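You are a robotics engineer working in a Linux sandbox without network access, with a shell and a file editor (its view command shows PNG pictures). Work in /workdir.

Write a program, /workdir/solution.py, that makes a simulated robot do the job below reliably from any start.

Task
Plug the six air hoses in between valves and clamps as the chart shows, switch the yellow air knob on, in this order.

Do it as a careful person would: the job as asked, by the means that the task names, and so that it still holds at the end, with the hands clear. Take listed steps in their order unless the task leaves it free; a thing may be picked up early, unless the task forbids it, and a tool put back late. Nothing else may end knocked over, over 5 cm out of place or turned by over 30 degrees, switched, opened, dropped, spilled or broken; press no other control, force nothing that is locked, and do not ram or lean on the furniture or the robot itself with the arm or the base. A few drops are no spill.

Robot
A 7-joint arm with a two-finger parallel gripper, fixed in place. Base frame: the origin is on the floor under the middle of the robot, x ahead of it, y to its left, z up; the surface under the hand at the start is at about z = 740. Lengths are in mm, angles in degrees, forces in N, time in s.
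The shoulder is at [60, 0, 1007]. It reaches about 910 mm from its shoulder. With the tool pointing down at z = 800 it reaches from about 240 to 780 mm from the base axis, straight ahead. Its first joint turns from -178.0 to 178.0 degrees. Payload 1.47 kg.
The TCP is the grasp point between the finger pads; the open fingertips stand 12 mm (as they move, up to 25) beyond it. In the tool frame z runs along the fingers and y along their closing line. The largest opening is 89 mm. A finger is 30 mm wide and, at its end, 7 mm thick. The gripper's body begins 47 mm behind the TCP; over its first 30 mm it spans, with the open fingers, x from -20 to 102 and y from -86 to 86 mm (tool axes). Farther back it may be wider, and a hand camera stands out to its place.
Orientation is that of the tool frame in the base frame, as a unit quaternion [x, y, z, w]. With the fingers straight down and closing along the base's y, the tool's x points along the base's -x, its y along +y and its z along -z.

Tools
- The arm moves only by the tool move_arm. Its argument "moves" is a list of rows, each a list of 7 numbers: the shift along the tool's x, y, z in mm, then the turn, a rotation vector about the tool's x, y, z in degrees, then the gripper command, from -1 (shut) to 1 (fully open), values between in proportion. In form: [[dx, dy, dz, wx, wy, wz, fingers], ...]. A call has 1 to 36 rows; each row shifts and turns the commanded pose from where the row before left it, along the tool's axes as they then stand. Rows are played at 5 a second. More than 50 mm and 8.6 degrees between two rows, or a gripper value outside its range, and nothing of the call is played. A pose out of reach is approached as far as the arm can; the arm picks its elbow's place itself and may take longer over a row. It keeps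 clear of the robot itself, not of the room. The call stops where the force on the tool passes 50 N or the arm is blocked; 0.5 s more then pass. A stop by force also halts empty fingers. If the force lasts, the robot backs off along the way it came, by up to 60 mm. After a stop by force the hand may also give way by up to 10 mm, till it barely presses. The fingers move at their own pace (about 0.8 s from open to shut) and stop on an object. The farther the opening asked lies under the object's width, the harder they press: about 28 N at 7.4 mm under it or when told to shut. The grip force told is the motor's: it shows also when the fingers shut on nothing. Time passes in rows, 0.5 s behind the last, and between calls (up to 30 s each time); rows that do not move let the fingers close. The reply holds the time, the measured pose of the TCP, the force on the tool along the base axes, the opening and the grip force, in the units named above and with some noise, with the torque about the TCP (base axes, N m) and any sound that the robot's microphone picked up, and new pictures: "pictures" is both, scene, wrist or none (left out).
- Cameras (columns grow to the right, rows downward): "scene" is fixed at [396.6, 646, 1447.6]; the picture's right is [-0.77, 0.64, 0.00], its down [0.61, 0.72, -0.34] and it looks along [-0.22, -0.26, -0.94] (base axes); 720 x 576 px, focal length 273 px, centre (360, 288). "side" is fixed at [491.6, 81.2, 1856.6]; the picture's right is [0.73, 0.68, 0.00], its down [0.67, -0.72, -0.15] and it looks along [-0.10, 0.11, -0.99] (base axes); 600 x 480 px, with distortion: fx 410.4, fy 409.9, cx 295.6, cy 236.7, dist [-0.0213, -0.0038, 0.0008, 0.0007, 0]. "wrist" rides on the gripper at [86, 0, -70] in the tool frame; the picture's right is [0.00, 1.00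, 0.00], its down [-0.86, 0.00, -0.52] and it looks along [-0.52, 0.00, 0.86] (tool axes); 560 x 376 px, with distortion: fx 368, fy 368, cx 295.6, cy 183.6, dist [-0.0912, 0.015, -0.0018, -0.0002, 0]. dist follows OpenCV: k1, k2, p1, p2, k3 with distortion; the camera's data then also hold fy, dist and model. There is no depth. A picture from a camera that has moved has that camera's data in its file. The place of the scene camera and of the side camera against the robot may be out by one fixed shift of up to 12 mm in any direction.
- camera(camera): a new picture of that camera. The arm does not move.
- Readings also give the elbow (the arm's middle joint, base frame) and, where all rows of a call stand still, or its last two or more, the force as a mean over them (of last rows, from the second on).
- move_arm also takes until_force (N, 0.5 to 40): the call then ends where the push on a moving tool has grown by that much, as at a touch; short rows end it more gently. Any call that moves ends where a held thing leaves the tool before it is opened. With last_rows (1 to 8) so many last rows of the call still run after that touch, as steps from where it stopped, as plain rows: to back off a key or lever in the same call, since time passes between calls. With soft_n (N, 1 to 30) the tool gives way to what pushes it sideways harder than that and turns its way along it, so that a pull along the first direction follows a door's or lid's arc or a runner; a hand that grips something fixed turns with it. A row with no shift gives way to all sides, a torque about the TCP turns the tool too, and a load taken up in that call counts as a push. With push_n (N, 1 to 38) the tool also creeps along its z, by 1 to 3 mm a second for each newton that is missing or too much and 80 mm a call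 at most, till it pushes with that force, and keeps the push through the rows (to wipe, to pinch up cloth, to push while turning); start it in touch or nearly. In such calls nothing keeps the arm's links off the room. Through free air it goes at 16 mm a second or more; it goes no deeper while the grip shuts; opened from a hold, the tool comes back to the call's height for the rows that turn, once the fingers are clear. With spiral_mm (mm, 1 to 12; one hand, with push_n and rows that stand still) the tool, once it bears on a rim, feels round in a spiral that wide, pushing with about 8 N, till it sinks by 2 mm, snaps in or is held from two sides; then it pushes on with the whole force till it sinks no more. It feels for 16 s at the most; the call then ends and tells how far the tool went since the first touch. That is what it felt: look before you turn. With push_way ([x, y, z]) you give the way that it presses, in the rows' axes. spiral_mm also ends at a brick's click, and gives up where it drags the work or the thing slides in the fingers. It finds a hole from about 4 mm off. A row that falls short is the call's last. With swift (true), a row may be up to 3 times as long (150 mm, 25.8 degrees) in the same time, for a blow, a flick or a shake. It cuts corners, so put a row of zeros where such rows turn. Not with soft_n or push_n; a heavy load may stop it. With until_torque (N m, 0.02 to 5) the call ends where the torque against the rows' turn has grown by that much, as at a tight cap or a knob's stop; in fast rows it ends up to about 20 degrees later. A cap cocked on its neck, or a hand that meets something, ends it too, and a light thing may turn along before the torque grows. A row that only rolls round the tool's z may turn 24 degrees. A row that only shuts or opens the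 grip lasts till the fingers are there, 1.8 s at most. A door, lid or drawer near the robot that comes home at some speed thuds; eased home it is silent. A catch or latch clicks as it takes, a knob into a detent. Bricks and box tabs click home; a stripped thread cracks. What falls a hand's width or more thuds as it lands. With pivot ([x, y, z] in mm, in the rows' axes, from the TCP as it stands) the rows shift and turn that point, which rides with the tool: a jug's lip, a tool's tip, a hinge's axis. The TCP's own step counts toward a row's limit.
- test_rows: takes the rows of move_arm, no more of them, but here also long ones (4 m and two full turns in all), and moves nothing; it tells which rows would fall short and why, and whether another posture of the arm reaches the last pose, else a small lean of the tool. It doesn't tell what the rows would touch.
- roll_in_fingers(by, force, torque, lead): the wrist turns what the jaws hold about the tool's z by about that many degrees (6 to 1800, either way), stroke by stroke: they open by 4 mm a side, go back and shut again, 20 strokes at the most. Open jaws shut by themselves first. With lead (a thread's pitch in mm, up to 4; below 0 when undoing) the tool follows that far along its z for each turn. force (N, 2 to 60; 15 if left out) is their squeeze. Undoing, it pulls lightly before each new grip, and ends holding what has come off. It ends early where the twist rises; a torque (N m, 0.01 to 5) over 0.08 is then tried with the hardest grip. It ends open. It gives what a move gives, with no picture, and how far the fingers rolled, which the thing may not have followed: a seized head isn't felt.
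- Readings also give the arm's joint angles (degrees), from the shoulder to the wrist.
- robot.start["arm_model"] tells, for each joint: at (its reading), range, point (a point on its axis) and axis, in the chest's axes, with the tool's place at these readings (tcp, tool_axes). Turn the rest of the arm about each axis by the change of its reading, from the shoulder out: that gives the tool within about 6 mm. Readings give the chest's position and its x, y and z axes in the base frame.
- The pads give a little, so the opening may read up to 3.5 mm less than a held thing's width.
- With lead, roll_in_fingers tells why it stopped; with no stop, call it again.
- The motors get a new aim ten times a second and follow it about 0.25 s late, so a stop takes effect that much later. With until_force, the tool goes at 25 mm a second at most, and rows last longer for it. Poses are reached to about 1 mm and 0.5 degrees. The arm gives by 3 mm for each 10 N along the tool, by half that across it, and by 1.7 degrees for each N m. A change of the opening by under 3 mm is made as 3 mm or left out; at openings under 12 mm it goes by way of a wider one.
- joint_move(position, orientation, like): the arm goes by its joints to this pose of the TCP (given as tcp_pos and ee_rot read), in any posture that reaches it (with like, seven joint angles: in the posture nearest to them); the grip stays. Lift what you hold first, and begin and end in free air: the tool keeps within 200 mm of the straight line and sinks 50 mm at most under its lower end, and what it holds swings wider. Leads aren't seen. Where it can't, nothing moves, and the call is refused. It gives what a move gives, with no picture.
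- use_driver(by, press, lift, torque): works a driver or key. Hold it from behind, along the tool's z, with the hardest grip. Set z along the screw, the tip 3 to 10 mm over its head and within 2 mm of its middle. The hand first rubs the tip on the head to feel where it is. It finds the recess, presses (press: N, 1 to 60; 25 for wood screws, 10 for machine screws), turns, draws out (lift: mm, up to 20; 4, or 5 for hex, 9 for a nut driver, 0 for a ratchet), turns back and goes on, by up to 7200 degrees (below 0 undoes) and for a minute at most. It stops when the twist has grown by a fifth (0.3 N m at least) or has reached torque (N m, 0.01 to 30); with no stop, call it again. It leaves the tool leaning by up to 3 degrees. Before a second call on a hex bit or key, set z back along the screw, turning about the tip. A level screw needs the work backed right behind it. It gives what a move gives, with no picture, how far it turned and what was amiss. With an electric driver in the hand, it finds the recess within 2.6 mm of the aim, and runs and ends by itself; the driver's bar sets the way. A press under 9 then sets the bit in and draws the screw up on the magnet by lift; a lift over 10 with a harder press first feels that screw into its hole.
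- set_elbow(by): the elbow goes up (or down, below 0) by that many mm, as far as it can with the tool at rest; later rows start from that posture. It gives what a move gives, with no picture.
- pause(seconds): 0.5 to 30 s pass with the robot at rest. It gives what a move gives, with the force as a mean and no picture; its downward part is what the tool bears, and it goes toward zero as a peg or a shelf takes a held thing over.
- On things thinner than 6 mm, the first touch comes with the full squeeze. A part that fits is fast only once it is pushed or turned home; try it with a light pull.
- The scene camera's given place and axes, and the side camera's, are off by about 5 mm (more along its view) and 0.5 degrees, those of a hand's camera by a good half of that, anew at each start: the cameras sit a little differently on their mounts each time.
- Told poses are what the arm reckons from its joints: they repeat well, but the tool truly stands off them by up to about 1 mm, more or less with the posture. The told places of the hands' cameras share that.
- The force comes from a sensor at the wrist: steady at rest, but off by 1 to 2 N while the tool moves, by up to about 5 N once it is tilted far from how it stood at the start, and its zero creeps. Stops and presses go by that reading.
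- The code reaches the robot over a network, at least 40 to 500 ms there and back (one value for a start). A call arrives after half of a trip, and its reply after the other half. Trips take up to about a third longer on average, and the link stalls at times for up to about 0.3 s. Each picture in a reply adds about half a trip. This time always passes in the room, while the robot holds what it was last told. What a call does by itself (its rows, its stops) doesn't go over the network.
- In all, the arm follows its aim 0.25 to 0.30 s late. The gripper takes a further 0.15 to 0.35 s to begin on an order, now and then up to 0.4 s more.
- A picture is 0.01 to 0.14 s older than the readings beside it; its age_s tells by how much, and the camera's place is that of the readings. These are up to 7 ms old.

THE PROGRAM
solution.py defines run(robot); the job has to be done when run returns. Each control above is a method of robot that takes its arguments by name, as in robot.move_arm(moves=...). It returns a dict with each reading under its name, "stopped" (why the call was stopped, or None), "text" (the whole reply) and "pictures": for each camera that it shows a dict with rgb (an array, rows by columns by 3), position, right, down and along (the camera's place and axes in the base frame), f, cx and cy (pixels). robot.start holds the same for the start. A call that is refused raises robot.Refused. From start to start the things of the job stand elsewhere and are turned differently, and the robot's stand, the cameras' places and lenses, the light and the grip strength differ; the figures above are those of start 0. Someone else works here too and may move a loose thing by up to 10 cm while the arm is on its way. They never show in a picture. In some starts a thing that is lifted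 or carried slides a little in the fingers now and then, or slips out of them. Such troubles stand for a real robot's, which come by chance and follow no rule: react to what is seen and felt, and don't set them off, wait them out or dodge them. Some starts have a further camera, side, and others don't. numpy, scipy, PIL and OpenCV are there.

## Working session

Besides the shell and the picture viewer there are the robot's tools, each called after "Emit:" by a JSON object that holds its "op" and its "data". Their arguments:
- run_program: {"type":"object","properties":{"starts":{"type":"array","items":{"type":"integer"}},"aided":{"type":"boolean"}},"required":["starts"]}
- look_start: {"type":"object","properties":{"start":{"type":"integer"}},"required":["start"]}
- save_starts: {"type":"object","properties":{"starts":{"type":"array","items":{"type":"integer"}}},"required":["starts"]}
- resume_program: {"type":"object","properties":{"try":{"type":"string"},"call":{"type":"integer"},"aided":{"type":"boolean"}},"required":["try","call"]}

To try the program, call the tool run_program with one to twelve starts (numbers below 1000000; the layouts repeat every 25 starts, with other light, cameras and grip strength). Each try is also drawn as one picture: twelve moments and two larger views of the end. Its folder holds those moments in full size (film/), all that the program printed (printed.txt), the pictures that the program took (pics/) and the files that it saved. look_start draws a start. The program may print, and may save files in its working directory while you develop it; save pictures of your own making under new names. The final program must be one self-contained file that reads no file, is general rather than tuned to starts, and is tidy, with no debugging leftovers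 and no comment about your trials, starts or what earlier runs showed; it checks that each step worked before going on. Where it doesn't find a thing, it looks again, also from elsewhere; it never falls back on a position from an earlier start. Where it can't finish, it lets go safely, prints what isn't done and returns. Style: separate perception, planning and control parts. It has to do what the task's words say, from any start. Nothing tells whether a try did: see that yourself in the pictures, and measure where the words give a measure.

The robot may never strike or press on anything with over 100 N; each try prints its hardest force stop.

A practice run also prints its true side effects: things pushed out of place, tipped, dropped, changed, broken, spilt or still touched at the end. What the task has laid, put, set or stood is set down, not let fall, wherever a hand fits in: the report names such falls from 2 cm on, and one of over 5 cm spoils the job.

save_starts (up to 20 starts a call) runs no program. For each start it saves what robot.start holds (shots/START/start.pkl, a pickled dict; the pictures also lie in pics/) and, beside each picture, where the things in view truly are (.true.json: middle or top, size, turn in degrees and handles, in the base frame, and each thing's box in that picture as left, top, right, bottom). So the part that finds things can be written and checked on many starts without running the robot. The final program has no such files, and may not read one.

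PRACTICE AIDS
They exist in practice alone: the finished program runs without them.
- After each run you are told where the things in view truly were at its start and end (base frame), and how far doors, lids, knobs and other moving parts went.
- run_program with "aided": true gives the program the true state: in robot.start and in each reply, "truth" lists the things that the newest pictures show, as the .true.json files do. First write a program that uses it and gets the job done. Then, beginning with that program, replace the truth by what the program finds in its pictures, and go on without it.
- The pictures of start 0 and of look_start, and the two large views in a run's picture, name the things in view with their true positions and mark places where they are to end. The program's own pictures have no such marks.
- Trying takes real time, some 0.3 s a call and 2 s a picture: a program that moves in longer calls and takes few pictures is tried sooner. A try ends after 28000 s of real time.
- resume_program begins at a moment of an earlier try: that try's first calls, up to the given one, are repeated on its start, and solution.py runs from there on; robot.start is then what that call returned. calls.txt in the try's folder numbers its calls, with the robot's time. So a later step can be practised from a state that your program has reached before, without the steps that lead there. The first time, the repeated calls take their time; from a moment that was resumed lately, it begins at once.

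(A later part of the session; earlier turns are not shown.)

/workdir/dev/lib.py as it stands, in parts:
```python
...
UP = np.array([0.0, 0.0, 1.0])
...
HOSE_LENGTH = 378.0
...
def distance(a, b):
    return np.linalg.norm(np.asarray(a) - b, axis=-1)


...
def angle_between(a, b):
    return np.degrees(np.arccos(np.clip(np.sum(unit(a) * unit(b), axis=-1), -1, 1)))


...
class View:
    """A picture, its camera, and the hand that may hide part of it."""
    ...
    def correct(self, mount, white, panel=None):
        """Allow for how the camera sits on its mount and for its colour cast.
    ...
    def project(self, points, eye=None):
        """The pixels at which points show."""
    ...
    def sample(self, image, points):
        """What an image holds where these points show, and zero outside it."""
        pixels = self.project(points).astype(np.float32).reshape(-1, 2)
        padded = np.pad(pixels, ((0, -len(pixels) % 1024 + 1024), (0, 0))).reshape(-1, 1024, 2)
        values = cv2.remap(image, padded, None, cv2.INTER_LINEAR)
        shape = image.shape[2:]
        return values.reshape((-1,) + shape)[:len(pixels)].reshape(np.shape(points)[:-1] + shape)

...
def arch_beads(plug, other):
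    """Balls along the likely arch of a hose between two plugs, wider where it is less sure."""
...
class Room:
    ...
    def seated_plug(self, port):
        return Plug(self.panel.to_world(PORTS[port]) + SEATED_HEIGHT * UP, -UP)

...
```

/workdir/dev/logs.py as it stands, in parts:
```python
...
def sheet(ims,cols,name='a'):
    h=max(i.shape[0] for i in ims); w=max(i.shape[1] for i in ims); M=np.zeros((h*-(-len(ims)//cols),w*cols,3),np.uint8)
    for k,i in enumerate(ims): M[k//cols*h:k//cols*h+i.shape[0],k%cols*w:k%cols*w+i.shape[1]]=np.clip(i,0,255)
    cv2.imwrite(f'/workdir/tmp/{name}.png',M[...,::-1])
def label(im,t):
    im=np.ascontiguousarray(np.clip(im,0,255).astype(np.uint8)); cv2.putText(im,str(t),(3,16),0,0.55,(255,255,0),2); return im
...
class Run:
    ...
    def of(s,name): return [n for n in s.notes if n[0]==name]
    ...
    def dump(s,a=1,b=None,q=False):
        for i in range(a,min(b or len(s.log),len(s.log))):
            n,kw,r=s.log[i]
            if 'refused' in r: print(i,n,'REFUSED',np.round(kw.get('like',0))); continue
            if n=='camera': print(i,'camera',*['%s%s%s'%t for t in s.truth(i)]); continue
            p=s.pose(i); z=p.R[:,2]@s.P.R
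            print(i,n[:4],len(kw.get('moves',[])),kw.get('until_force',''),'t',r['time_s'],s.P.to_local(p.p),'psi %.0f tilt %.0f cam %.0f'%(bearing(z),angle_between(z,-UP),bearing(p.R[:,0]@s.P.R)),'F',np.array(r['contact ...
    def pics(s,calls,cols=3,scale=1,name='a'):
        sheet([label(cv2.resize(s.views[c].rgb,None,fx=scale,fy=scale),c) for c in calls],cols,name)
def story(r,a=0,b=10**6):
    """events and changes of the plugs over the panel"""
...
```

View /workdir/runs/038_start63/film.png

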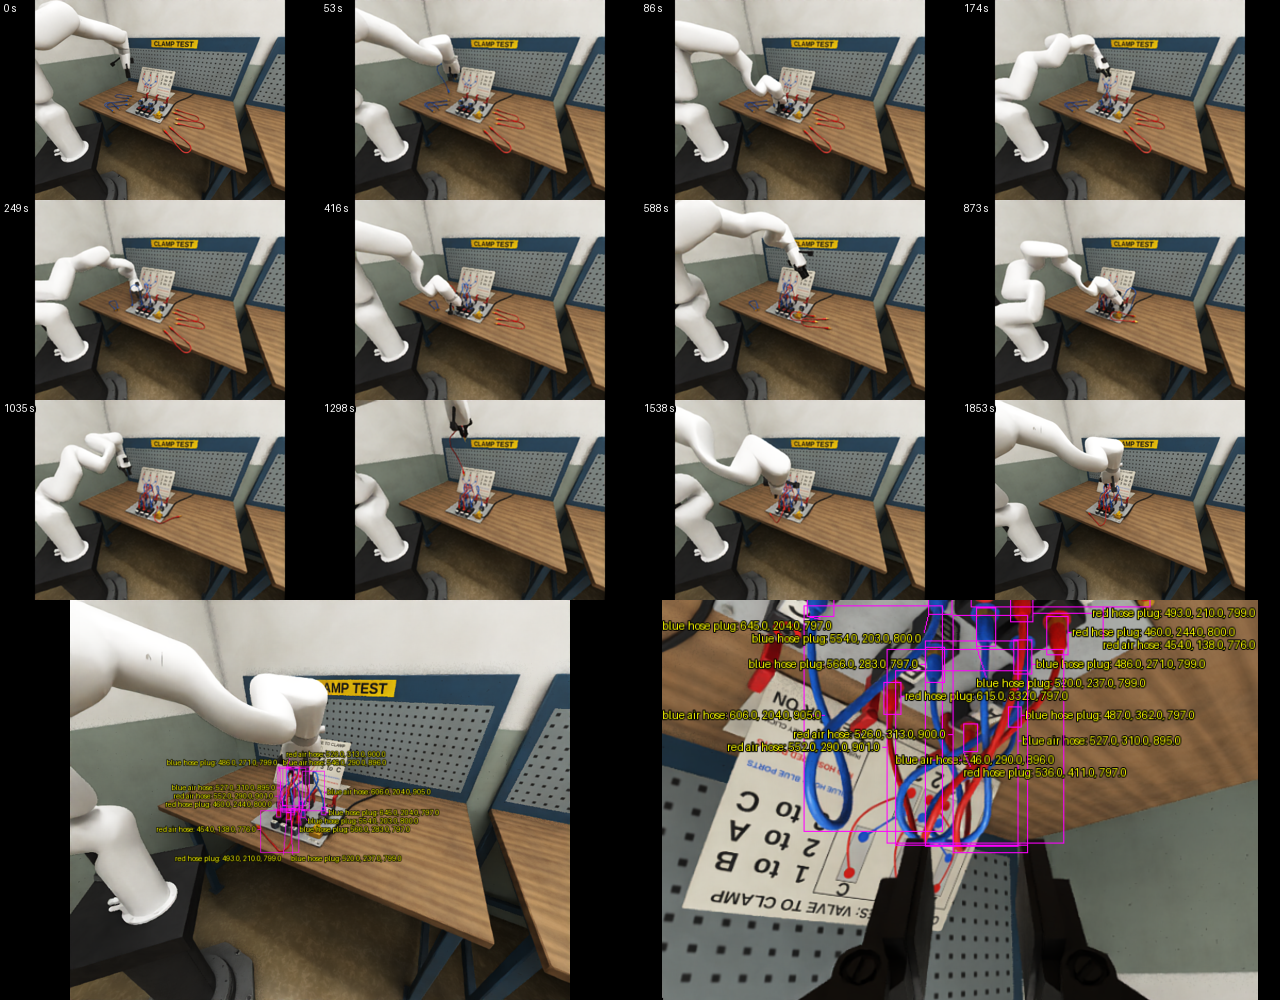

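```bash
cd /workdir/dev; python3 - <<'EOF'
from logs import *
r=Run('038_start63')
story(r,1,512)
r.dump(440,512)
ks=[k for k in sorted(r.views) if 440<k<525]
print(ks)
r.pics(ks[:12],4,0.6)
EOF
```

```text
10 plug_in_first | 13 grasp | 22 b(-82,145,1033)11 b(-39,79,1161)2 | 23 b(-55,155,898)11 b(-38,78,1041)2 | 24 b(-56,148,908)13 | 25 b(-53,131,774)6 b(-33,47,850)2 | 26 seat_plug 1blue b(-52,127,774)8 | 27 b(-51,123,774)5 b(-32,48,822)3 | 28 b(-31,49,817)3 | 29 b(-31,49,811)4 | 30 b(-28,50,817)3 | 31 b(-29,51,814)4 | 32 b(-33,48,816)4 | 33 b(-33,48,813)4 | 34 b(-31,48,817)4 | 35 b(-31,49,811)3 | 39 b(-32,48,806)2 | 40 b(-52,121,774)2 | 41 b(-50,121,774)2 | 42 b(-32,48,802)2 | 43 b(-32,48,800)2 snap | 46 b(-52,121,774)5 | 48 plug_in_second | 63 b(32,-1,848)2 | 64 seat_plug Bblue | 65 b(34,1,822)1 | 66 b(33,-2,815)1 | 67 b(33,-2,810)2 | 68 b(31,-4,816)1 | 69 b(32,-4,812)1 | 70 b(34,2,815)2 | 71 b(33,1,811)1 | 73 b(33,0,809)0 | 75 b(33,0,804)1 | 78 b(33,0,798)1 snap | 82 plug_in_first | 84 grasp | 93 set_down | 99 grasp | 107 b(-43,144,1160)3 b(-112,193,1022)13 | 108 b(15,141,1040)3 b(-47,139,889)16 | 109 b(-60,144,905)13 | 110 b(34,113,849)3 b(-57,139,774)5 | 111 seat_plug Ablue | 112 b(33,112,822)3 | 113 b(32,111,816)3 b(-55,138,774)7 | 114 b(32,111,809)3 | 117 b(-53,140,774)5 | 118 b(34,112,804)1 | 121 b(33,112,798)1 snap | 125 plug_in_second | 139 b(-31,0,848)1 | 140 seat_plug 2blue | 141 b(-32,0,822)3 | 142 b(-31,2,817)3 | 143 b(-32,1,811)4 | 144 b(-30,3,817)4 | 145 b(-30,4,814)4 | 146 b(-32,-2,817)4 | 147 b(-32,0,813)4 | 148 b(-32,1,816)4 | 149 b(-32,1,811)4 | 152 b(-32,1,809)4 | 153 b(-32,1,807)3 | 155 b(-32,1,805)2 | 156 b(-32,0,802)0 | 157 b(-32,0,800)0 snap | 162 plug_in_first | 164 grasp | 173 r(-111,-92,1131)36 r(-172,-162,944)18 | 174 r(-110,-90,1131)36 r(-197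,-13,932)13 | 175 r(-69,79,1162)1 r(-94,151,1030)12 | 176 r(-68,80,1041)1 r(-70,148,899)14 | 177 r(-75,152,910)13 | 178 r(-70,46,852)1 r(-77,121,774)10 | 179 seat_plug 1red r(-79,111,773)14 | 180 r(-71,48,823)2 r(-77,109,774)13 | 181 r(-69,46,818)2 | 182 r(-69,48,812)3 | 183 r(-66,49,817)3 | 184 r(-67,48,813)3 | 185 r(-72,48,817)3 | 186 r(-72,46,813)3 | 187 r(-69,48,817)3 | 188 r(-69,48,812)3 | 191 r(-69,48,810)2 | 192 r(-70,48,806)1 r(-77,107,774)9 | 195 r(-70,48,801)1 snap | 199 plug_in_second | 212 r(102,0,847)0 | 213 seat_plug Bred | 214 r(103,2,823)0 | 215 r(103,-1,816)1 | 216 r(103,-1,809)2 | 220 r(103,1,804)1 | 223 r(103,1,798)1 snap | 227 plug_in_first | 231 grasp | 240 set_down | 246 grasp | 256 set_down | 262 grasp | 270 r(-39,-197,1112)41 r(-81,-109,899)15 | 271 r(-100,10,1161)1 r(-168,37,1036)14 | 272 r(-100,10,1041)2 r(-136,38,897)20 | 273 r(-160,45,909)14 | 274 r(-69,-1,850)2 r(-139,36,764)10 | 275 seat_plug 2red r(-136,34,764)11 | 276 r(-71,0,823)3 r(-133,34,764)10 | 277 r(-71,2,817)3 | 278 r(-70,1,812)3 | 279 r(-71,4,816)3 | 280 r(-70,4,814)3 | 281 r(-71,-2,817)3 | 282 r(-70,-2,814)3 | 283 r(-71,0,817)3 | 284 r(-70,1,812)3 | 286 r(-70,1,810)3 | 288 r(-70,0,806)1 r(-132,32,764)7 | 291 r(-70,0,800)1 snap | 295 plug_in_second | 309 r(-132,30,764)6 | 310 r(102,113,848)2 | 311 seat_plug Ared | 312 r(103,112,822)1 | 313 r(104,112,816)1 | 314 r(103,111,810)2 | 315 r(104,108,816)2 | 316 r(104,109,812)2 | 317 r(103,114,816)2 | 318 r(103,115,812)2 | 319 r(102,111,816)2 | 320 r(103,111,810)3 | 323 r(104,112,808)3 | 324 r(103,112,805)1 | 326 r(103,112,803)2 | 327 r(103,112,798)2 snap | 331 plug_in_first | 333 grasp | 341 b(-56,192,801)19 | 342 set_down | 348 grasp | 356 set_down | 362 grasp | 373 b(-9,125,1179)25 b(60,154,1011)21 | 375 b(28,27,1182)15 b(122,-62,1053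)20 | 376 b(34,-142,1160)2 | 377 b(33,-144,1040)2 | 379 b(33,-111,850)2 b(43,-192,764)9 | 380 seat_plug Cblue | 381 b(33,-111,822)3 | 382 b(34,-113,815)3 b(43,-190,764)7 | 383 b(34,-113,809)3 | 384 b(38,-112,815)3 | 385 b(36,-113,811)4 | 386 b(31,-111,816)3 | 387 b(32,-112,811)3 | 388 b(34,-111,815)3 | 389 b(34,-113,809)3 | 392 b(33,-112,807)3 | 393 b(33,-112,804)1 b(41,-190,764)4 | 396 b(33,-112,798)1 snap | 400 plug_in_second | 415 b(-31,-48,849)2 | 416 seat_plug 3blue | 417 b(-33,-48,822)3 | 418 b(-31,-46,817)3 | 419 b(-31,-48,811)3 | 420 b(-29,-46,817)3 | 421 b(-28,-45,814)4 | 422 b(-34,-49,817)4 | 423 b(-33,-48,812)1 | 424 b(-30,-46,817)1 | 425 b(-31,-48,812)3 | 427 b(-31,-48,810)3 | 429 b(-32,-47,807)2 | 431 b(-31,-48,805)2 | 432 b(-32,-48,801)1 snap | 436 plug_in_first | 438 grasp | 447 set_down | 475 grasp | 491 seat_plug 3red | 507 snap | 511 plug_in_second | 
440 camera b[  33. -112.  798.]1 b[-32. -48. 801.]1 b[ 33. 112. 798.]1 b[-32.  -0. 800.]0 b[ 33.  -0. 798.]1 b[-32.  48. 800.]1 r[-69.  47. 801.]2 r[102.  -0. 798.]1 r[-70.  -0. 800.]1 r[102. 112. 798.]2
441 move 2  t 989.7 [ -55.5 -255.5  783.4] psi -86 tilt 20 cam -87 F [ 1.3 -1.  -0.3] gap 33.9   
442 move 9 3 t 992.2 [ -54.3 -256.1  768.6] psi -86 tilt 20 cam -87 F [ 0.5 -1.1  0.6] gap 34.4  stopped in row 9: the force on the tool changed by as much a 
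443 move 1  t 993.2 [ -54.3 -256.1  769.6] psi -86 tilt 20 cam -87 F [ 0.4 -0.7  0.1] gap 34.4   
444 move 1  t 994.7 [ -54.4 -256.4  770.6] psi -87 tilt 20 cam -86 F [ 1.5 -0.8  1.2] gap 15.7   
445 move 16  t 998.6 [ -71.7 -200.2 1098.9] psi -85 tilt 20 cam -85 F [ 1.1 -0.8 -0.7] gap 15.7   
446 join 0  t 1000.4 [  17.5 -267.5 1100.1] psi -58 tilt 20 cam -58 F [ 1.4 -0.8 -0.2] gap 15.7   
447 move 15  t 1004.0 [  17.2 -269.2  799.1] psi -58 tilt 20 cam -58 F [ 0.9 -0.9 -0.4] gap 15.7   
448 move 10 3 t 1006.8 [  17.7 -267.7  770.5] psi -58 tilt 20 cam -58 F [ 0.9 -0.6  0.2] gap 15.7  stopped in row 10: the force on the tool changed by as much  
449 move 1  t 1008.0 [  16.9 -268.4  770.5] psi -58 tilt 20 cam -58 F [ 1.1 -0.8 -0.2] gap 28.5   
450 move 3  t 1009.3 [  16.5 -267.5  860.3] psi -59 tilt 20 cam -58 F [ 0.7 -0.8 -0.4] gap 28.5   
451 join 0  t 1010.9 [ -59.6 -227.  1010.5] psi -82 tilt 22 cam -84 F [ 0.7 -0.8 -0.5] gap 28.5   
452 join 0  t 1012.1 [ -62.9 -161.3 1103.7] psi -89 tilt 31 cam -90 F [ 0.9 -0.4 -0.7] gap 28.5   
453 camera b[  33. -112.  798.]1 b[-32. -48. 801.]1 b[ 33. 112. 798.]1 b[-32.  -0. 800.]0 b[ 33.  -0. 798.]1 b[-32.  48. 800.]1 r[-69.  47. 801.]2 r[102.  -0. 798.]1 r[-70.  -0. 800.]1 r[102. 112. 798.]2
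454 join 0  t 1013.5 [ -22.7 -120.8 1104.2] psi -90 tilt 31 cam -90 F [ 0.6 -1.  -0.6] gap 28.5   
455 camera b[  33. -112.  798.]1 b[-32. -48. 801.]1 b[ 33. 112. 798.]1 b[-32.  -0. 800.]0 b[ 33.  -0. 798.]1 b[-32.  48. 800.]1 r[-69.  47. 801.]2 r[102.  -0. 798.]1 r[-70.  -0. 800.]1 r[102. 112. 798.]2
456 join 0  t 1015.9 [   0.4 -237.4 1104.5] psi -90 tilt 31 cam -90 F [ 0.4 -1.1 -0.2] gap 28.5   
457 camera b[  33. -112.  798.]1 b[-32. -48. 801.]1 b[ 33. 112. 798.]1 b[-32.  -0. 800.]0 b[ 33.  -0. 798.]1 b[-32.  48. 800.]1 r[-69.  47. 801.]2 r[102.  -0. 798.]1 r[-70.  -0. 800.]1 r[102. 112. 798.]2
458 join 0  t 1017.5 [ -39.2 -341.7 1103.6] psi -90 tilt 31 cam -90 F [ 0.9 -1.2 -0.4] gap 28.5   
459 camera b[  33. -112.  798.]1 b[-32. -48. 801.]1 b[ 33. 112. 798.]1 b[-32.  -0. 800.]0 b[ 33.  -0. 798.]1 b[-32.  48. 800.]1 r[-69.  47. 801.]2 r[102.  -0. 798.]1 r[-70.  -0. 800.]1 r[102. 112. 798.]2
460 join 0  t 1020.4 [-129.9 -252.9 1103.9] psi -90 tilt 31 cam -90 F [ 0.7 -1.  -0.1] gap 28.5   
461 camera b[  33. -112.  798.]1 b[-32. -48. 801.]1 b[ 33. 112. 798.]1 b[-32.  -0. 800.]0 b[ 33.  -0. 798.]1 b[-32.  48. 800.]1 r[-69.  47. 801.]2 r[102.  -0. 798.]1 r[-70.  -0. 800.]1 r[102. 112. 798.]2
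462 join 0  t 1023.5 [  67.7 -252.4 1098.2] psi -74 tilt 33 cam -96 F [ 0.4 -1.   0. ] gap 28.5   
463 camera b[  33. -112.  798.]1 b[-32. -48. 801.]1 b[ 33. 112. 798.]1 b[-32.  -0. 800.]0 b[ 33.  -0. 798.]1 b[-32.  48. 800.]1 r[-69.  47. 801.]2 r[102.  -0. 798.]1 r[-70.  -0. 800.]1 r[102. 112. 798.]2
464 join 0  t 1026.2 [ -61.4 -431.9 1097.5] psi -74 tilt 32 cam -96 F [ 0.9 -1.3 -0.6] gap 28.5   
465 camera b[  33. -112.  798.]1 b[-32. -48. 801.]1 b[ 33. 112. 798.]1 b[-32.  -0. 800.]0 b[ 33.  -0. 798.]1 b[-32.  48. 800.]1 r[-69.  47. 801.]2 r[102.  -0. 798.]1 r[-70.  -0. 800.]1 r[102. 112. 798.]2
466 join 0  t 1029.8 [  63.7 -129.  1044.1] psi 26 tilt 20 cam -10 F [ 0.6 -0.6 -0.1] gap 28.5   
467 join 0  t 1032.0 [  -0.3  237.1 1103.3] psi 90 tilt 31 cam 90 F [ 0.9 -0.6 -0.1] gap 28.5   
468 camera b[  33. -112.  798.]1 b[-32. -48. 801.]1 b[ 33. 112. 798.]1 b[-32.  -0. 800.]0 b[ 33.  -0. 798.]1 b[-32.  48. 800.]1 r[-69.  47. 801.]2 r[102.  -0. 798.]1 r[-70.  -0. 800.]1 r[102. 112. 798.]2
469 join 0  t 1034.6 [  63.9  245.1 1026.9] psi -100 tilt 23 cam 80 F [ 1.  -0.6 -0.3] gap 28.5   
470 camera b[  33. -112.  798.]1 b[-32. -48. 801.]1 b[ 33. 112. 798.]1 b[-32.  -0. 800.]0 b[ 33.  -0. 798.]1 b[-32.  48. 800.]1 r[-69.  47. 801.]2 r[102.  -0. 798.]1 r[-70.  -0. 800.]1 r[102. 112. 798.]2
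471 join 0  t 1037.8 [-214.7   85.  1026.9] psi -20 tilt 23 cam 160 F [ 0.8 -0.6  0.5] gap 28.5   
472 camera b[  33. -112.  798.]1 b[-32. -48. 801.]1 b[ 33. 112. 798.]1 b[-32.  -0. 800.]0 b[ 33.  -0. 798.]1 b[-32.  48. 800.]1 r[-69.  47. 801.]2 r[102.  -0. 798.]1 r[-70.  -0. 800.]1 r[102. 112. 798.]2
473 join 0  t 1042.4 [-119.9 -169.8 1055.6] psi 14 tilt 43 cam -62 F [ 1.1 -0.9  0. ] gap 28.5   
474 camera b[  33. -112.  798.]1 b[-32. -48. 801.]1 b[ 33. 112. 798.]1 b[-32.  -0. 800.]0 b[ 33.  -0. 798.]1 b[-32.  48. 800.]1 r[-69.  47. 801.]2 r[102.  -0. 798.]1 r[-70.  -0. 800.]1 r[102. 112. 798.]2
475 join 0  t 1046.1 [ -53.2 -246.1  989.6] psi -35 tilt 43 cam -56 F [ 0.7 -1.  -0.5] gap 28.5   
476 join 0  t 1047.5 [ -21.7 -225.6 1022.8] psi -45 tilt 54 cam -45 F [ 1.  -0.6 -0.3] gap 28.5   
477 move 6  t 1049.3 [ -22.2 -227.1  812.5] psi -45 tilt 54 cam -45 F [ 0.9 -0.9 -0.2] gap 28.5   
478 camera b[  33. -112.  798.]1 b[-32. -48. 801.]1 b[ 33. 112. 798.]1 b[-32.  -0. 800.]0 b[ 33.  -0. 798.]1 b[-32.  48. 800.]1 r[-69.  47. 801.]2 r[102.  -0. 798.]1 r[-70.  -0. 800.]1 r[102. 112. 798.]2
479 move 2  t 1050.8 [   8.3 -254.3  781.8] psi -45 tilt 54 cam -44 F [ 0.8 -0.8 -0.5] gap 28.5   
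480 move 9 3 t 1053.5 [   9.3 -254.9  767.4] psi -44 tilt 54 cam -44 F [ 0.7 -0.4  0.2] gap 28.5  stopped in row 9: the force on the tool changed by as much a 
481 move 1  t 1054.3 [   7.9 -254.6  768.1] psi -44 tilt 54 cam -44 F [ 1.  -1.  -0.4] gap 28.5   
482 move 1  t 1055.8 [   7.7 -254.9  768.4] psi -44 tilt 54 cam -44 F [ 0.9 -0.9 -0.7] gap 14.4   
483 move 16  t 1059.7 [   4.8 -251.6 1097.2] psi -45 tilt 54 cam -45 F [ 1.1 -1.  -0.7] gap 14.4   
484 join 0  t 1061.9 [ -88.  -365.9 1101.7] psi -97 tilt 24 cam -67 F [ 0.4 -1.4 -0.7] gap 14.4   
485 joint_move REFUSED [ 13.  26. -18.  50.  39. 128.  58.]
486 join 0  t 1063.5 [ -70.2 -221.  1091.3] psi 67 tilt 11 cam -85 F [ 0.6 -1.1 -0.6] gap 14.4   
487 join 0  t 1065.7 [ -99.6  -57.9 1185.1] psi 90 tilt 36 cam -90 F [ 1.1 -0.9 -0.5] gap 14.4   
488 move 6  t 1067.5 [-100.7  -58.2 1064.8] psi 90 tilt 36 cam -90 F [ 1.3 -0.6 -0.5] gap 14.4   
489 paus 0  t 1070.1 [-100.9  -58.4 1064.3] psi 90 tilt 36 cam -90 F [ 1.2 -0.6 -0.6] gap 14.4   
490 move 19  t 1075.4 [-69.3 -67.3 875. ] psi 90 tilt 36 cam -90 F [ 0.8 -1.1 -0.2] gap 14.4   
491 camera b[  33. -112.  798.]1 b[-32. -48. 801.]1 b[ 33. 112. 798.]1 b[-32.  -0. 800.]0 b[ 33.  -0. 798.]1 b[-32.  48. 800.]1 r[-69.  47. 801.]2 r[102.  -0. 798.]1 r[-70.  -0. 800.]1 r[102. 112. 798.]2
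492 move 2  t 1076.9 [-71.4 -67.2 848.5] psi 90 tilt 35 cam -90 F [ 0.9 -1.  -0.6] gap 14.4   
493 move 1  t 1077.7 [-70.4 -66.  841.4] psi 89 tilt 35 cam -90 F [ 0.9 -1.  -0.3] gap 14.4   
494 move 18 3 t 1081.3 [-70.4 -66.4 835.9] psi 91 tilt 35 cam -90 F [ 0.9 -1.   0.9] gap 14.4  stopped in row 15: the force on the tool changed by as much  
495 move 2  t 1082.4 [-71.  -62.9 842.5] psi 89 tilt 35 cam -90 F [ 0.9 -1.1 -0.6] gap 14.4   
496 move 20 3 t 1085.2 [-70.9 -63.1 839.2] psi 90 tilt 35 cam -90 F [ 0.6 -1.2  0.5] gap 14.4  stopped in row 11: the force on the tool changed by as much  
497 move 2  t 1086.2 [-71.5 -69.2 842.1] psi 91 tilt 35 cam -90 F [ 0.9 -0.9 -0.4] gap 14.4   
498 move 19 3 t 1088.5 [-71.4 -68.8 838.5] psi 91 tilt 35 cam -90 F [ 1.1 -1.   0.2] gap 14.4  stopped in row 8: the force on the tool changed by as much a 
499 move 2  t 1089.6 [-70.9 -66.  841.9] psi 89 tilt 35 cam -90 F [ 0.8 -0.7 -0.5] gap 14.4   
500 move 19 3 t 1093.4 [-70.9 -65.7 836. ] psi 90 tilt 35 cam -90 F [ 0.7 -0.7  1.1] gap 14.4  stopped in row 16: the force on the tool changed by as much  
501 move 1  t 1094.3 [-70.8 -65.8 836. ] psi 90 tilt 35 cam -90 F [ 0.6 -0.6  2.5] gap 14.4   
502 move 1  t 1095.1 [-70.4 -65.9 835.4] psi 90 tilt 35 cam -90 F [0.5 1.6 4.8] gap 14.4   
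503 move 1  t 1096.0 [-70.2 -66.4 834.8] psi 90 tilt 35 cam -90 F [0.4 2.4 6.2] gap 14.4   
504 move 9  t 1098.5 [-70.7 -67.2 831.7] psi 89 tilt 35 cam -90 F [1.3 0.6 2.9] gap 14.4   
505 move 1  t 1099.5 [-70.3 -67.7 830.8] psi 90 tilt 35 cam -90 F [0.1 1.8 8.8] gap 14.4   
506 move 1  t 1100.4 [-70.3 -68.4 829.6] psi 90 tilt 34 cam -90 F [-0.9  1.  13.7] gap 14.4   
507 move 9  t 1102.8 [-70.2 -68.3 825.2] psi 90 tilt 35 cam -90 F [ 2.8 -1.2  7.3] gap 14.4 snap  
508 move 1  t 1103.7 [-70.3 -68.1 825.2] psi 90 tilt 34 cam -90 F [ 4.5 -2.   1.7] gap 14.4   
509 move 1  t 1105.5 [-70.4 -68.2 825.1] psi 89 tilt 34 cam -90 F [ 1.  -1.3  0.1] gap 28.0   
510 move 13 6 t 1115.5 [ -69.8 -106.  1042.2] psi 90 tilt 34 cam -91 F [ 1.  -1.3 -0.3] gap 28.5   
511 join 0  t 1118.2 [-350.7 -100.6  973.5] psi 20 tilt 23 cam -160 F [ 0.8 -0.9 -0.1] gap 28.5   
[453, 455, 457, 459, 461, 463, 465, 468, 470, 472, 474, 478, 491, 512, 515, 518, 521, 523]
```

View /workdir/tmp/a.png

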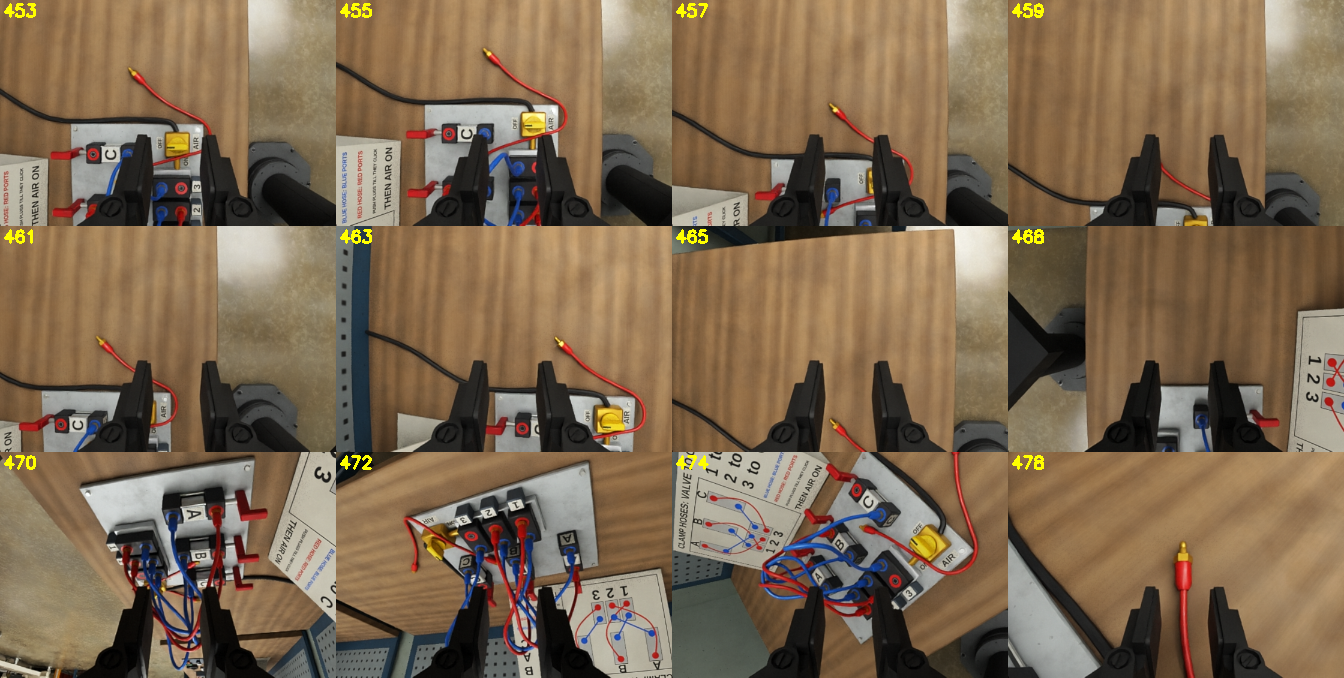

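```bash
cd /workdir; sed -n 1,110p src/b_views.py; grep -n "^def \|^class \|^[A-Z_]* = " src/a_geometry.py; cd dev; python3 - <<'EOF'
from logs import *
r=Run('038_start66')
print([t for t in r.log[432][2]['truth'] if 'air hose' in t['name']][2])
EOF
ls ../runs | tail -70 | tr '\n' ' '
```

```text
# =================================================================================================
# Perception
# =================================================================================================


def ramp(values, low, high):
    return np.clip((values - low) / (high - low), 0, 1)


class View:
    """A picture, its camera, and the hand that may hide part of it."""

    def __init__(self, picture, hand=None, gap=FULL_GAP):
        self.rgb = np.asarray(picture["rgb"], np.float32)
        self.focal = np.array([picture["f"], picture.get("fy", picture["f"])], float)
        self.centre = np.array([picture["cx"], picture["cy"]], float)
        self.distortion = np.array(picture.get("dist", np.zeros(5)), float)
        axes = np.column_stack([picture["right"], picture["down"], picture["along"]])
        self.told = Pose(np.array(picture["position"], float),
                         Rotation.from_matrix(axes).as_matrix())
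        self.hand, self.gap = hand, gap
        self.correct(np.zeros(6), np.ones(3))

    def mounted(self, mount):
        twist = Rotation.from_rotvec(mount[3:], degrees=True).as_matrix()
        return Pose(self.told.to_world(mount[:3]), self.told.R @ twist)

    def correct(self, mount, white, panel=None):
        """Allow for how the camera sits on its mount and for its colour cast.

        Brass has to be told from the bench's wood; before the panel a duller shade will do.
        """
        self.eye = self.mounted(mount)
        r, g, b = np.moveaxis(np.log(self.rgb / white.astype(np.float32) + 8), -1, 0)
        duller = np.float32(0.3) * (self.outline(panel, [PLATE_MIDDLE]) if panel else 0)
        self.maps = {"red": ramp(r - np.maximum(g, b), 0.55, 0.95),
                     "blue": ramp(b - r, 0.2, 0.6) * ramp(b - g, 0.05, 0.25),
                     "brass": ramp(g - b + duller, 0.62, 0.95) * ramp(r - g, 0.7, 0.5)}

    def project(self, points, eye=None):
        """The pixels at which points show."""
        local = (eye or self.eye).to_local(points)
        depth = np.maximum(local[..., 2], 1e-3)
        x, y = np.clip(local[..., 0] / depth, -2, 2), np.clip(local[..., 1] / depth, -2, 2)
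        k1, k2, p1, p2, k3 = self.distortion
        r2 = x * x + y * y
        radial = 1 + r2 * (k1 + r2 * (k2 + r2 * k3))
        bent = [x * radial + 2 * p1 * x * y + p2 * (r2 + 2 * x * x),
                y * radial + 2 * p2 * x * y + p1 * (r2 + 2 * y * y)]
        pixels = np.stack(bent, axis=-1) * self.focal + self.centre
        return np.where((r2 < 4)[..., None], pixels, -1e3)

    def rays(self, pixels):
        """The directions in which pixels look."""
        matrix = np.eye(3)
        matrix[[0, 1], [0, 1]], matrix[:2, 2] = self.focal, self.centre
        flat = cv2.undistortPoints(np.reshape(pixels, (-1, 1, 2)).astype(float), matrix,
                                   self.distortion)[:, 0]
        return unit(np.column_stack([flat, np.ones(len(flat))]) @ self.eye.R.T)

    def sample(self, image, points):
        """What an image holds where these points show, and zero outside it."""
        pixels = self.project(points).astype(np.float32).reshape(-1, 2)
        padded = np.pad(pixels, ((0, -len(pixels) % 1024 + 1024), (0, 0))).reshape(-1, 1024, 2)
        values = cv2.remap(image, padded, None, cv2.INTER_LINEAR)
        shape = image.shape[2:]
        return values.reshape((-1,) + shape)[:len(pixels)].reshape(np.shape(points)[:-1] + shape)

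    def outline(self, frame, boxes):
        """The mask of the pixels that boxes cover."""
        mask = np.zeros(self.rgb.shape[:2], np.uint8)
        for box in boxes:
            pixels = self.project(frame.to_world(box_points([box], 12)))
            pixels = pixels[pixels[:, 0] > -1e3]
            if len(pixels) > 2:
                cv2.fillConvexPoly(mask, cv2.convexHull(np.round(pixels).astype(np.int32)), 1)
        return mask

    @cached_property
    def unhidden(self):
        """One where the fingers hide nothing."""
        if self.hand is None:
            return np.ones(self.rgb.shape[:2], np.float32)
        boxes = finger_boxes(self.gap) + body_boxes(self.gap)[:2]
        return 1 - cv2.dilate(self.outline(self.hand, boxes), np.ones((7, 7))).astype(np.float32)


def level_grid(frame, us, vs, z):
    u, v = np.meshgrid(us, vs)
    return frame.to_world(np.stack([u, v, np.full_like(u, z)], axis=-1))


def panel_frame(x, y, z, yaw):
    return Pose(np.array([x, y, z], float), turn(UP, yaw))


def guess_panel(view):
    """Where the pattern of port rings and knob fits a picture best: (score, panel frame)."""
    cell, rim = 4.0, 45
    xs, ys = np.arange(-100, 1100, cell), np.arange(-900, 900, cell)
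    grid = level_grid(panel_frame(0, 0, 0, 0), xs, ys, 791.0)
    spots = {}
    for colour, image in view.maps.items():
        flat = view.sample(image, grid)
        spot = cv2.GaussianBlur(flat, (0, 0), 2.0) - cv2.GaussianBlur(flat, (0, 0), 7.0)
        spots[colour] = np.tanh(spot / 0.25)
    marks = [(colour, place) for (_, colour), place in PORTS.items()] + 3 * [("brass", KNOB)]
    best = (-np.inf, None)
    for yaw in np.arange(-180, 180, 3.0):
22:UP = np.array([0.0, 0.0, 1.0])
23:BENCH_Z = 740.0
26:VALVES = {"1": 48.0, "2": 0.0, "3": -48.0}
27:CLAMPS = {"A": 112.0, "B": 0.0, "C": -112.0}
28:PORTS = {(name, colour): np.array([u, v, 791.3])
32:KNOB = np.array([-62.0, -130.0, 806.0])
33:KNOB_WIDTH = 12.0
36:PANEL_PARTS = [(-118, 172, -170, 170, 700, 750), (-90, -12, -76, 76, 700, 764),
44:CLAMP_ROW = (18, 153, -130, 130, 700, 790)
45:PLATE_MIDDLE = (-114, 168, -166, 166, 749, 750)
46:BENCH_FRONT = -212.0
47:CHART_FOOT = 185.0
50:PAINTED = {colour: [(u - 15, u + 15, v - 15, v + 15, z - 1, z + 1)
57:PLUG_PARTS = [(-40.0, -23.0, 3.0, False), (-23.0, -18.5, 5.3, False), (-18.5, 1.0, 7.0, False),
59:PLUG_TIP = 23.0
60:PLUG_WIDTH = 14.4
61:SEATED_HEIGHT = 8.0
62:LYING_Z = BENCH_Z + 8.0
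63:HOSE_RADIUS = 3.0
64:HOSE_LENGTH = 378.0
66:HOSE_BENDS = np.interp(np.arange(30), [12, 19, 23, 29], [0.0, 1.2, 11.0, 11.5])
68:FULL_GAP = 88.7
69:LENS_PLACE = np.array([86.0, 0.0, -70.0])
70:LENS_AXES = np.array([[0.0, 1.0, 0.0], [-0.856, 0.0, -0.517], [-0.517, 0.0, 0.856]])
72:SHOULDER = np.array([60.0, 0.0, 1007.0])
73:MAST = np.array([-99.0, 174.0])
74:LINK_TWIST = np.radians([0, -90, 90, 90, 90, 90, -90])
75:LINK_A = np.array([0, 0, 0, 52.5, 77.5, 0, 76.0])
76:LINK_D = np.array([0, 0, 293.0, 0, 342.5, 0, 247.0])
78:ELBOW_BULGE = 45.0
79:JOINT_SIGN = np.array([1, 1, 1, -1, 1, 1, 1])
80:JOINT_ZERO = np.array([0, 0, 0, 180, 0, 0, 0])
81:JOINT_RANGE = np.array([[-175.0, 175], [-116, 118], [-175, 175], [-3, 181], [-175, 175],
85:def unit(v):
90:def distance(a, b):
94:def segment_points(a, b, count):
99:def heading(angle):
103:def bearing(v):
107:def wrapped(angle):
111:def angle_between(a, b):
115:def turn(axis, angle):
119:def across(axis, upward=UP):
126:class Pose:
155:class Plug:
170:def fingertip_z(gap):
174:def finger_boxes(gap):
181:def body_boxes(gap):
190:def box_distance(points, boxes):
201:def box_range(frame, boxes, eye, rays):
209:def box_points(boxes, spacing):
220:def link_turn(joint, angle):
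227:def link_frames(q):
241:def joint_margin(q):
245:def spare_reach(shoulder):
251:def inverse_kinematics(pose):
278:def track(q, poses):
{'name': 'blue air hose', 'centre': [587.0, 227.0, 865.0], 'corners': [[618.0, 164.0, 902.0], [619.0, 165.0, 895.0], [538.0, 310.0, 818.0], [538.0, 310.0, 818.0]], 'top_z': 926.0}
027_start28 027_start29 027_start30 027_start31 027_start32 027_start33 027_start34 028_start29 029_start29 030_start10 030_start11 030_start12 030_start14 030_start15 030_start16 030_start18 030_start19 031_start16 032_start16 032_start2 032_start20 032_start21 032_start22 032_start23 032_start24 032_start8 033_start1 033_start20 033_start21 033_start23 033_start24 033_start3 033_start4 033_start5 034_start17 034_start19 034_start25 034_start26 034_start31 034_start32 034_start34 034_start35 034_start36 034_start38 035_start31 036_start31 037_start40 037_start41 037_start42 037_start43 037_start44 037_start45 037_start46 037_start47 037_start48 037_start49 037_start52 037_start56 038_start60 038_start61 038_start62 038_start63 038_start64 038_start65 038_start66 038_start68 038_start69 038_start70 038_start77 038_start81 
```

```bash
cd /workdir/dev; cat > t41.py <<'EOF'
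# dataset of loose ends
from logs import *
import sys
out=[]
for d in sorted(glob.glob('/workdir/runs/03[478]_*')):
    name=d.split('/')[-1]
    try: r=Run(name)
    except Exception as e: print(name,e); continue
    last=None
    for k,n in enumerate(r.notes):
        if n[0]=='find_loose_plugs': last=n
        if n[0]=='plan_transfer' and last:
            room,plug,first=n[2][:3]
            calls=[c for _,c in last[2][0]]
            colour=first[1]
            nxt=[m for m in r.notes[k:] if m[0]=='plug_in_second'][0]
            res=nxt[3][1] if isinstance(nxt[3],tuple) else 'ok'
            fit=[m for m in r.notes[k:] if m[0]=='fit_plug' and m[1]<=nxt[4]]
            moved=distance(fit[0][3][0].centre,plug.centre) if fit else -1
            truth=[t for c in calls for t in r.log[c][2].get('truth',[]) if t['name']==colour+' air hose']
            pics=[(r.log[c][2]['pictures']['wrist'],r.views[c].hand,r.views[c].gap) for c in calls]
            out.append(dict(name=name,call=n[1],room=room,plug=plug,first=first,pics=pics,mount=r.mount,white=r.white,res=res,moved=moved,truth=truth,plan=n[3],seatings=n[2][3],near=n[2][4]))
    del r
print(len(out))
pickle.dump(out,open('/workdir/tmp/ends.pkl','wb'))
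for e in out:
    if e['res']!='ok' or e['moved']>6: print(e['name'],e['call'],e['res'],round(e['moved']),'tilt',round(angle_between(e['plug'].axis,-UP)))
print(np.percentile([angle_between(e['plug'].axis,-UP) for e in out],[10,50,75,90,95]))
EOF
python3 t41.py; ls -la ../tmp/ends.pkl
```

```text
228
034_start26 314 the loose plug stands where it cannot be taken -1 tilt 5
034_start26 357 the plug does not lie well in the fingers 1 tilt 5
037_start40 510 the loose plug stands where it cannot be taken -1 tilt 15
037_start41 55 the fingers shut to 5 mm instead of 14 mm 2 tilt 37
037_start45 124 the arm fell short -1 tilt 3
038_start63 524 the loose plug stands where it cannot be taken -1 tilt 132
038_start63 567 the loose plug stands where it cannot be taken -1 tilt 17
038_start63 606 the loose plug is not where it was seen 5 tilt 43
038_start63 622 the loose plug stands where it cannot be taken -1 tilt 56
038_start63 666 the loose plug is not where it was seen 2 tilt 53
038_start63 687 the loose plug stands where it cannot be taken -1 tilt 116
038_start63 706 the loose plug stands where it cannot be taken -1 tilt 134
038_start63 746 the fingers met something 3 tilt 61
038_start66 433 the loose plug is not where it was seen 3 tilt 26
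038_start66 444 the fingers shut to 5 mm instead of 14 mm 9 tilt 31
038_start66 461 the loose plug is not where it was seen 5 tilt 36
038_start66 511 the fingers shut to 5 mm instead of 14 mm 3 tilt 31
038_start66 528 the fingers shut to 0 mm instead of 14 mm 5 tilt 38
038_start66 544 the fingers shut to 5 mm instead of 14 mm 2 tilt 37
038_start66 595 the loose plug is not where it was seen 1 tilt 35
038_start66 608 the loose plug is not where it was seen 5 tilt 40
038_start66 621 the plug did not go home 1 tilt 42
038_start66 710 the loose plug is not where it was seen 1 tilt 29
038_start66 723 the loose plug is not where it was seen 6 tilt 41
038_start66 737 the loose plug stands where it cannot be taken -1 tilt 46
038_start66 780 the fingers shut to 0 mm instead of 14 mm 1 tilt 26
038_start66 795 the loose plug is not where it was seen 2 tilt 33
038_start70 107 the arm fell short -1 tilt 4
038_start70 118 the arm fell short -1 tilt 5
038_start70 130 the arm fell short -1 tilt 5
038_start70 172 the arm fell short -1 tilt 1
[ 3.1  6.6  9.6 26.2 37.9]
-rw-r--r-- 1 agent agent 442813581 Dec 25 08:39 ../tmp/ends.pkl
```

```bash
cd /workdir/dev; cat > arch.py <<'EOF'
from logs import *
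def trace_arch(views, colour, guess):
    """The middle line of a hose that arches between two plugs, found by bending a guess at it."""
    gaps = []
    for view in views:
        gap = cv2.distanceTransform((view.maps[colour] < 0.5).astype(np.uint8), cv2.DIST_L2, 3)
        gaps.append(np.where(view.unhidden > 0, np.sqrt(gap), HID).astype(np.float32) - HID)
    t, waves = np.linspace(0, 1, len(guess))[:, None], np.arange(1, 7)
    bends = np.sin(np.pi * waves * t) * np.tanh(7 * t) * np.tanh(7 - 7 * t) / waves ** 1.5
    chance, best = np.random.default_rng(0), np.zeros((1, len(waves), 3))
    for spread in np.geomspace(S0, 3, N):
        trials = np.vstack([best, chance.choice(best, 1000) + chance.normal(0, spread, (1000, len(waves), 3))])
        lines = guess + bends @ trials
        steps = np.diff(lines, axis=1)
        cost = (sum(view.sample(gap, lines) for view, gap in zip(views, gaps)).mean(axis=1)
                + W1 * np.abs(np.linalg.norm(steps, axis=2).sum(axis=1) - HOSE_LENGTH)
                + W2 * np.linalg.norm(trials, axis=(1, 2)))
        best = trials[np.argsort(cost)[:K]]
    return guess + bends @ best[0]
HID,S0,N,W1,W2,K=1.5,45,25,0.02,0.005,30
def load():
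    E=pickle.load(open('/workdir/tmp/ends.pkl','rb'))
    return E
def views_e(e):
    vs=[]
    for p,h,g in e['pics']:
        v=View(p,h,g); v.correct(e['mount'],e['white'],e['room'].panel); vs.append(v)
    return vs
def draw(v,line,col):
    im=v.im
    for x,y in v.project(line): cv2.circle(im,(int(x),int(y)),2,col,-1)
def tr(e,guess,line):
    ts=e['truth']
    if not ts: return None
    first=e['room'].seated_plug(e['first']).centre
    def ends(t): return min(distance(np.array(c),first+21*UP) for c in t['corners'])
    t=min(ts,key=ends)
    return t if ends(t)<12 else None
if __name__=='__main__':
    import time,sys
    E=load(); ims=[]; errs=[]
    for e in E:
        vs=views_e(e); guess=arch_beads(e['room'].seated_plug(e['first']),e['plug'])[:,:3]
        t0=time.time(); line=trace_arch(vs,e['first'][1],guess); dt=time.time()-t0
        t=tr(e,guess,line)
        e['line']=line
        if t:
            def err(l): return distance((l.min(0)+l.max(0))/2,np.array(t['centre'])), distance(l.mean(0),np.array(t['centre'])), l[:,2].max()+3-t['top_z']
            errs.append([*err(guess),*err(line),distance(line,guess).max()])
            if e['res']!='ok' or errs[-1][4]>12: print(e['name'],e['call'],np.array(errs[-1]),e['res'][:30])
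    errs=np.array(errs); print(len(errs),dt); print(np.percentile(np.abs(errs),[50,75,90,97],axis=0))
    pickle.dump([e['line'] for e in E],open('/workdir/tmp/lines.pkl','wb'))
EOF
python3 arch.py
```

```text
034_start19 145 [15.4 18.9 15.9 12.5 12.6  6.4 46.8] ok
034_start26 314 [19.9 16.9 17.2 14.8  2.9  3.7 36.4] the loose plug stands where it
034_start26 357 [20.4 16.2 16.9 14.8  3.3  3.6 39.4] the plug does not lie well in 
037_start40 510 [21.2 15.6 17.2 13.6  1.1  4.9 40.5] the loose plug stands where it
037_start41 55 [ 53.2  69.3  57.1  17.6   5.7   5.  144.9] the fingers shut to 5 mm inste
037_start45 124 [15.4 14.2 13.4 10.8  4.7  6.  34.7] the arm fell short
037_start45 233 [18.7 16.8 15.4 17.7 16.9  3.3 50. ] ok
037_start49 515 [20.7 17.2 17.1 15.9 13.7  2.8 41.9] ok
037_start52 257 [15.7 14.2 15.4 23.9 13.9 -5.5 45.1] ok
037_start56 586 [20.  14.8 16.5 15.9 12.5  2.9 41.9] ok
038_start61 130 [ 24.2  27.9  18.1  43.2  64.1 -28.  109.4] ok
038_start63 524 [ 86.1  87.5 -80.5  73.2  72.1 -61.7  55.3] the loose plug stands where it
038_start63 567 [ 9.7 16.3  8.7  9.5  1.4  4.1 33.5] the loose plug stands where it
038_start63 606 [31.7 27.9 21.9 20.5  9.3  9.2 62. ] the loose plug is not where it
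038_start63 622 [31.2 29.9 29.4 22.4  3.8  8.1 67.9] the loose plug stands where it
038_start63 666 [30.5 30.  29.7 21.   6.6  4.7 59.5] the loose plug is not where it
038_start63 687 [ 89.5  89.1  66.7  97.7  94.1   0.3 118.7] the loose plug stands where it
038_start63 706 [ 78.1  76.2  75.9  88.7  95.1 -10.4 160.1] the loose plug stands where it
038_start63 746 [ 77.5  83.5  81.9  16.4  22.7  -6.3 124.1] the fingers met something
038_start66 433 [ 50.9  68.6  53.4  18.8   5.3   2.9 122.3] the loose plug is not where it
038_start66 444 [ 72.1  78.9  92.8  12.6  12.1   1.7 157. ] the fingers shut to 5 mm inste
038_start66 461 [ 70.2  79.8 102.1  72.3  72.4 101.2  42.9] the loose plug is not where it
038_start66 511 [ 53.8  72.5  61.2  36.8  14.2  38.6 100.3] the fingers shut to 5 mm inste
038_start66 528 [ 72.6  77.9  99.7   8.    2.1  14.  150.1] the fingers shut to 0 mm inste
038_start66 544 [ 73.3  80.7 110.3   8.8   5.5   3.8 160.5] the fingers shut to 5 mm inste
038_start66 595 [ 56.4  72.8  73.7  36.5  38.6  32.6 105.7] the loose plug is not where it
038_start66 608 [ 69.6  75.7  94.6  13.7   7.4   9.3 151.2] the loose plug is not where it
038_start66 621 [ 73.   79.1 105.8  54.6  45.7  88.2  84.7] the plug did not go home
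038_start66 710 [ 60.6  68.2  74.   11.9   3.6   8.1 139.7] the loose plug is not where it
038_start66 723 [ 63.7  73.6 100.1  10.2   3.8   6.4 147.1] the loose plug is not where it
038_start66 737 [ 61.3  74.9 106.   43.3  42.1  70.8  62.6] the loose plug stands where it
038_start66 780 [ 49.2  65.7  59.5  35.7  34.3   6.2 141.6] the fingers shut to 0 mm inste
038_start66 795 [ 61.5  72.5  96.9  17.1   4.1  11.7 133. ] the loose plug is not where it
038_start70 47 [18.1 14.6 14.7 11.8 13.6  5.8 33.7] ok
038_start70 107 [16.5 13.4 14.9 10.7  1.7  5.7 33.8] the arm fell short
038_start70 118 [16.5 13.3 14.7  9.7  3.8  6.8 33.5] the arm fell short
038_start70 130 [16.4 13.1 14.8 10.1 16.3  6.2 51.8] the arm fell short
038_start70 172 [16.3 14.5 15.2 11.   2.7  6.3 32.4] the arm fell short
038_start77 261 [ 17.   14.8  14.8  55.3  65.4 -39.5 125. ] ok
228 0.21347308158874512
[[ 20.   16.7  16.5  14.4   3.9   4.9  38.9]
 [ 21.7  17.9  17.5  15.7   5.9   6.2  44.5]
 [ 30.7  28.2  24.1  17.3  10.9   7.4  62.1]
 [ 72.2  78.1  95.   43.2  42.7  28.8 145.2]]
```

```bash
cd /workdir/dev; python3 - <<'EOF'
from logs import *
ims=[]
for name,a,b in (('038_start66',1,408),('037_start41',1,50),('038_start63',430,445)):
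    r=Run(name)
    print(name,[(n[1],n[0]) for n in r.notes if n[0] in('find_hoses','grasp','set_down','plug_in_first') and a<n[1]<b])
    cs=[n[2][0][-1][1] for n in r.of('find_hoses') if a<n[1]<b and (name!='038_start66' or n[2][1]=='blue')]
    print(cs)
    ims+=[label(cv2.resize(r.views[c].rgb,None,fx=.6,fy=.6),name[-2:]+' %d'%c) for c in cs]
sheet(ims[:16],4)
EOF
```

```text
038_start66 [(14, 'find_hoses'), (14, 'grasp'), (10, 'plug_in_first'), (86, 'find_hoses'), (88, 'find_hoses'), (88, 'grasp'), (84, 'plug_in_first'), (97, 'find_hoses'), (99, 'find_hoses'), (99, 'grasp'), (108, 'set_down'), (114, 'find_hoses'), (116, 'find_hoses'), (116, 'grasp'), (95, 'plug_in_first'), (191, 'find_hoses'), (191, 'grasp'), (207, 'set_down'), (214, 'find_hoses'), (214, 'grasp'), (187, 'plug_in_first'), (284, 'find_hoses'), (284, 'grasp'), (293, 'set_down'), (299, 'find_hoses'), (299, 'grasp'), (282, 'plug_in_first'), (376, 'find_hoses'), (376, 'grasp'), (385, 'set_down'), (391, 'find_hoses'), (391, 'grasp'), (373, 'plug_in_first')]
[13, 85, 87, 96, 98, 113, 115, 375, 390]
037_start41 [(13, 'find_hoses'), (13, 'grasp'), (10, 'plug_in_first')]
[12]
038_start63 [(438, 'find_hoses'), (438, 'grasp'), (436, 'plug_in_first')]
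[437]
```

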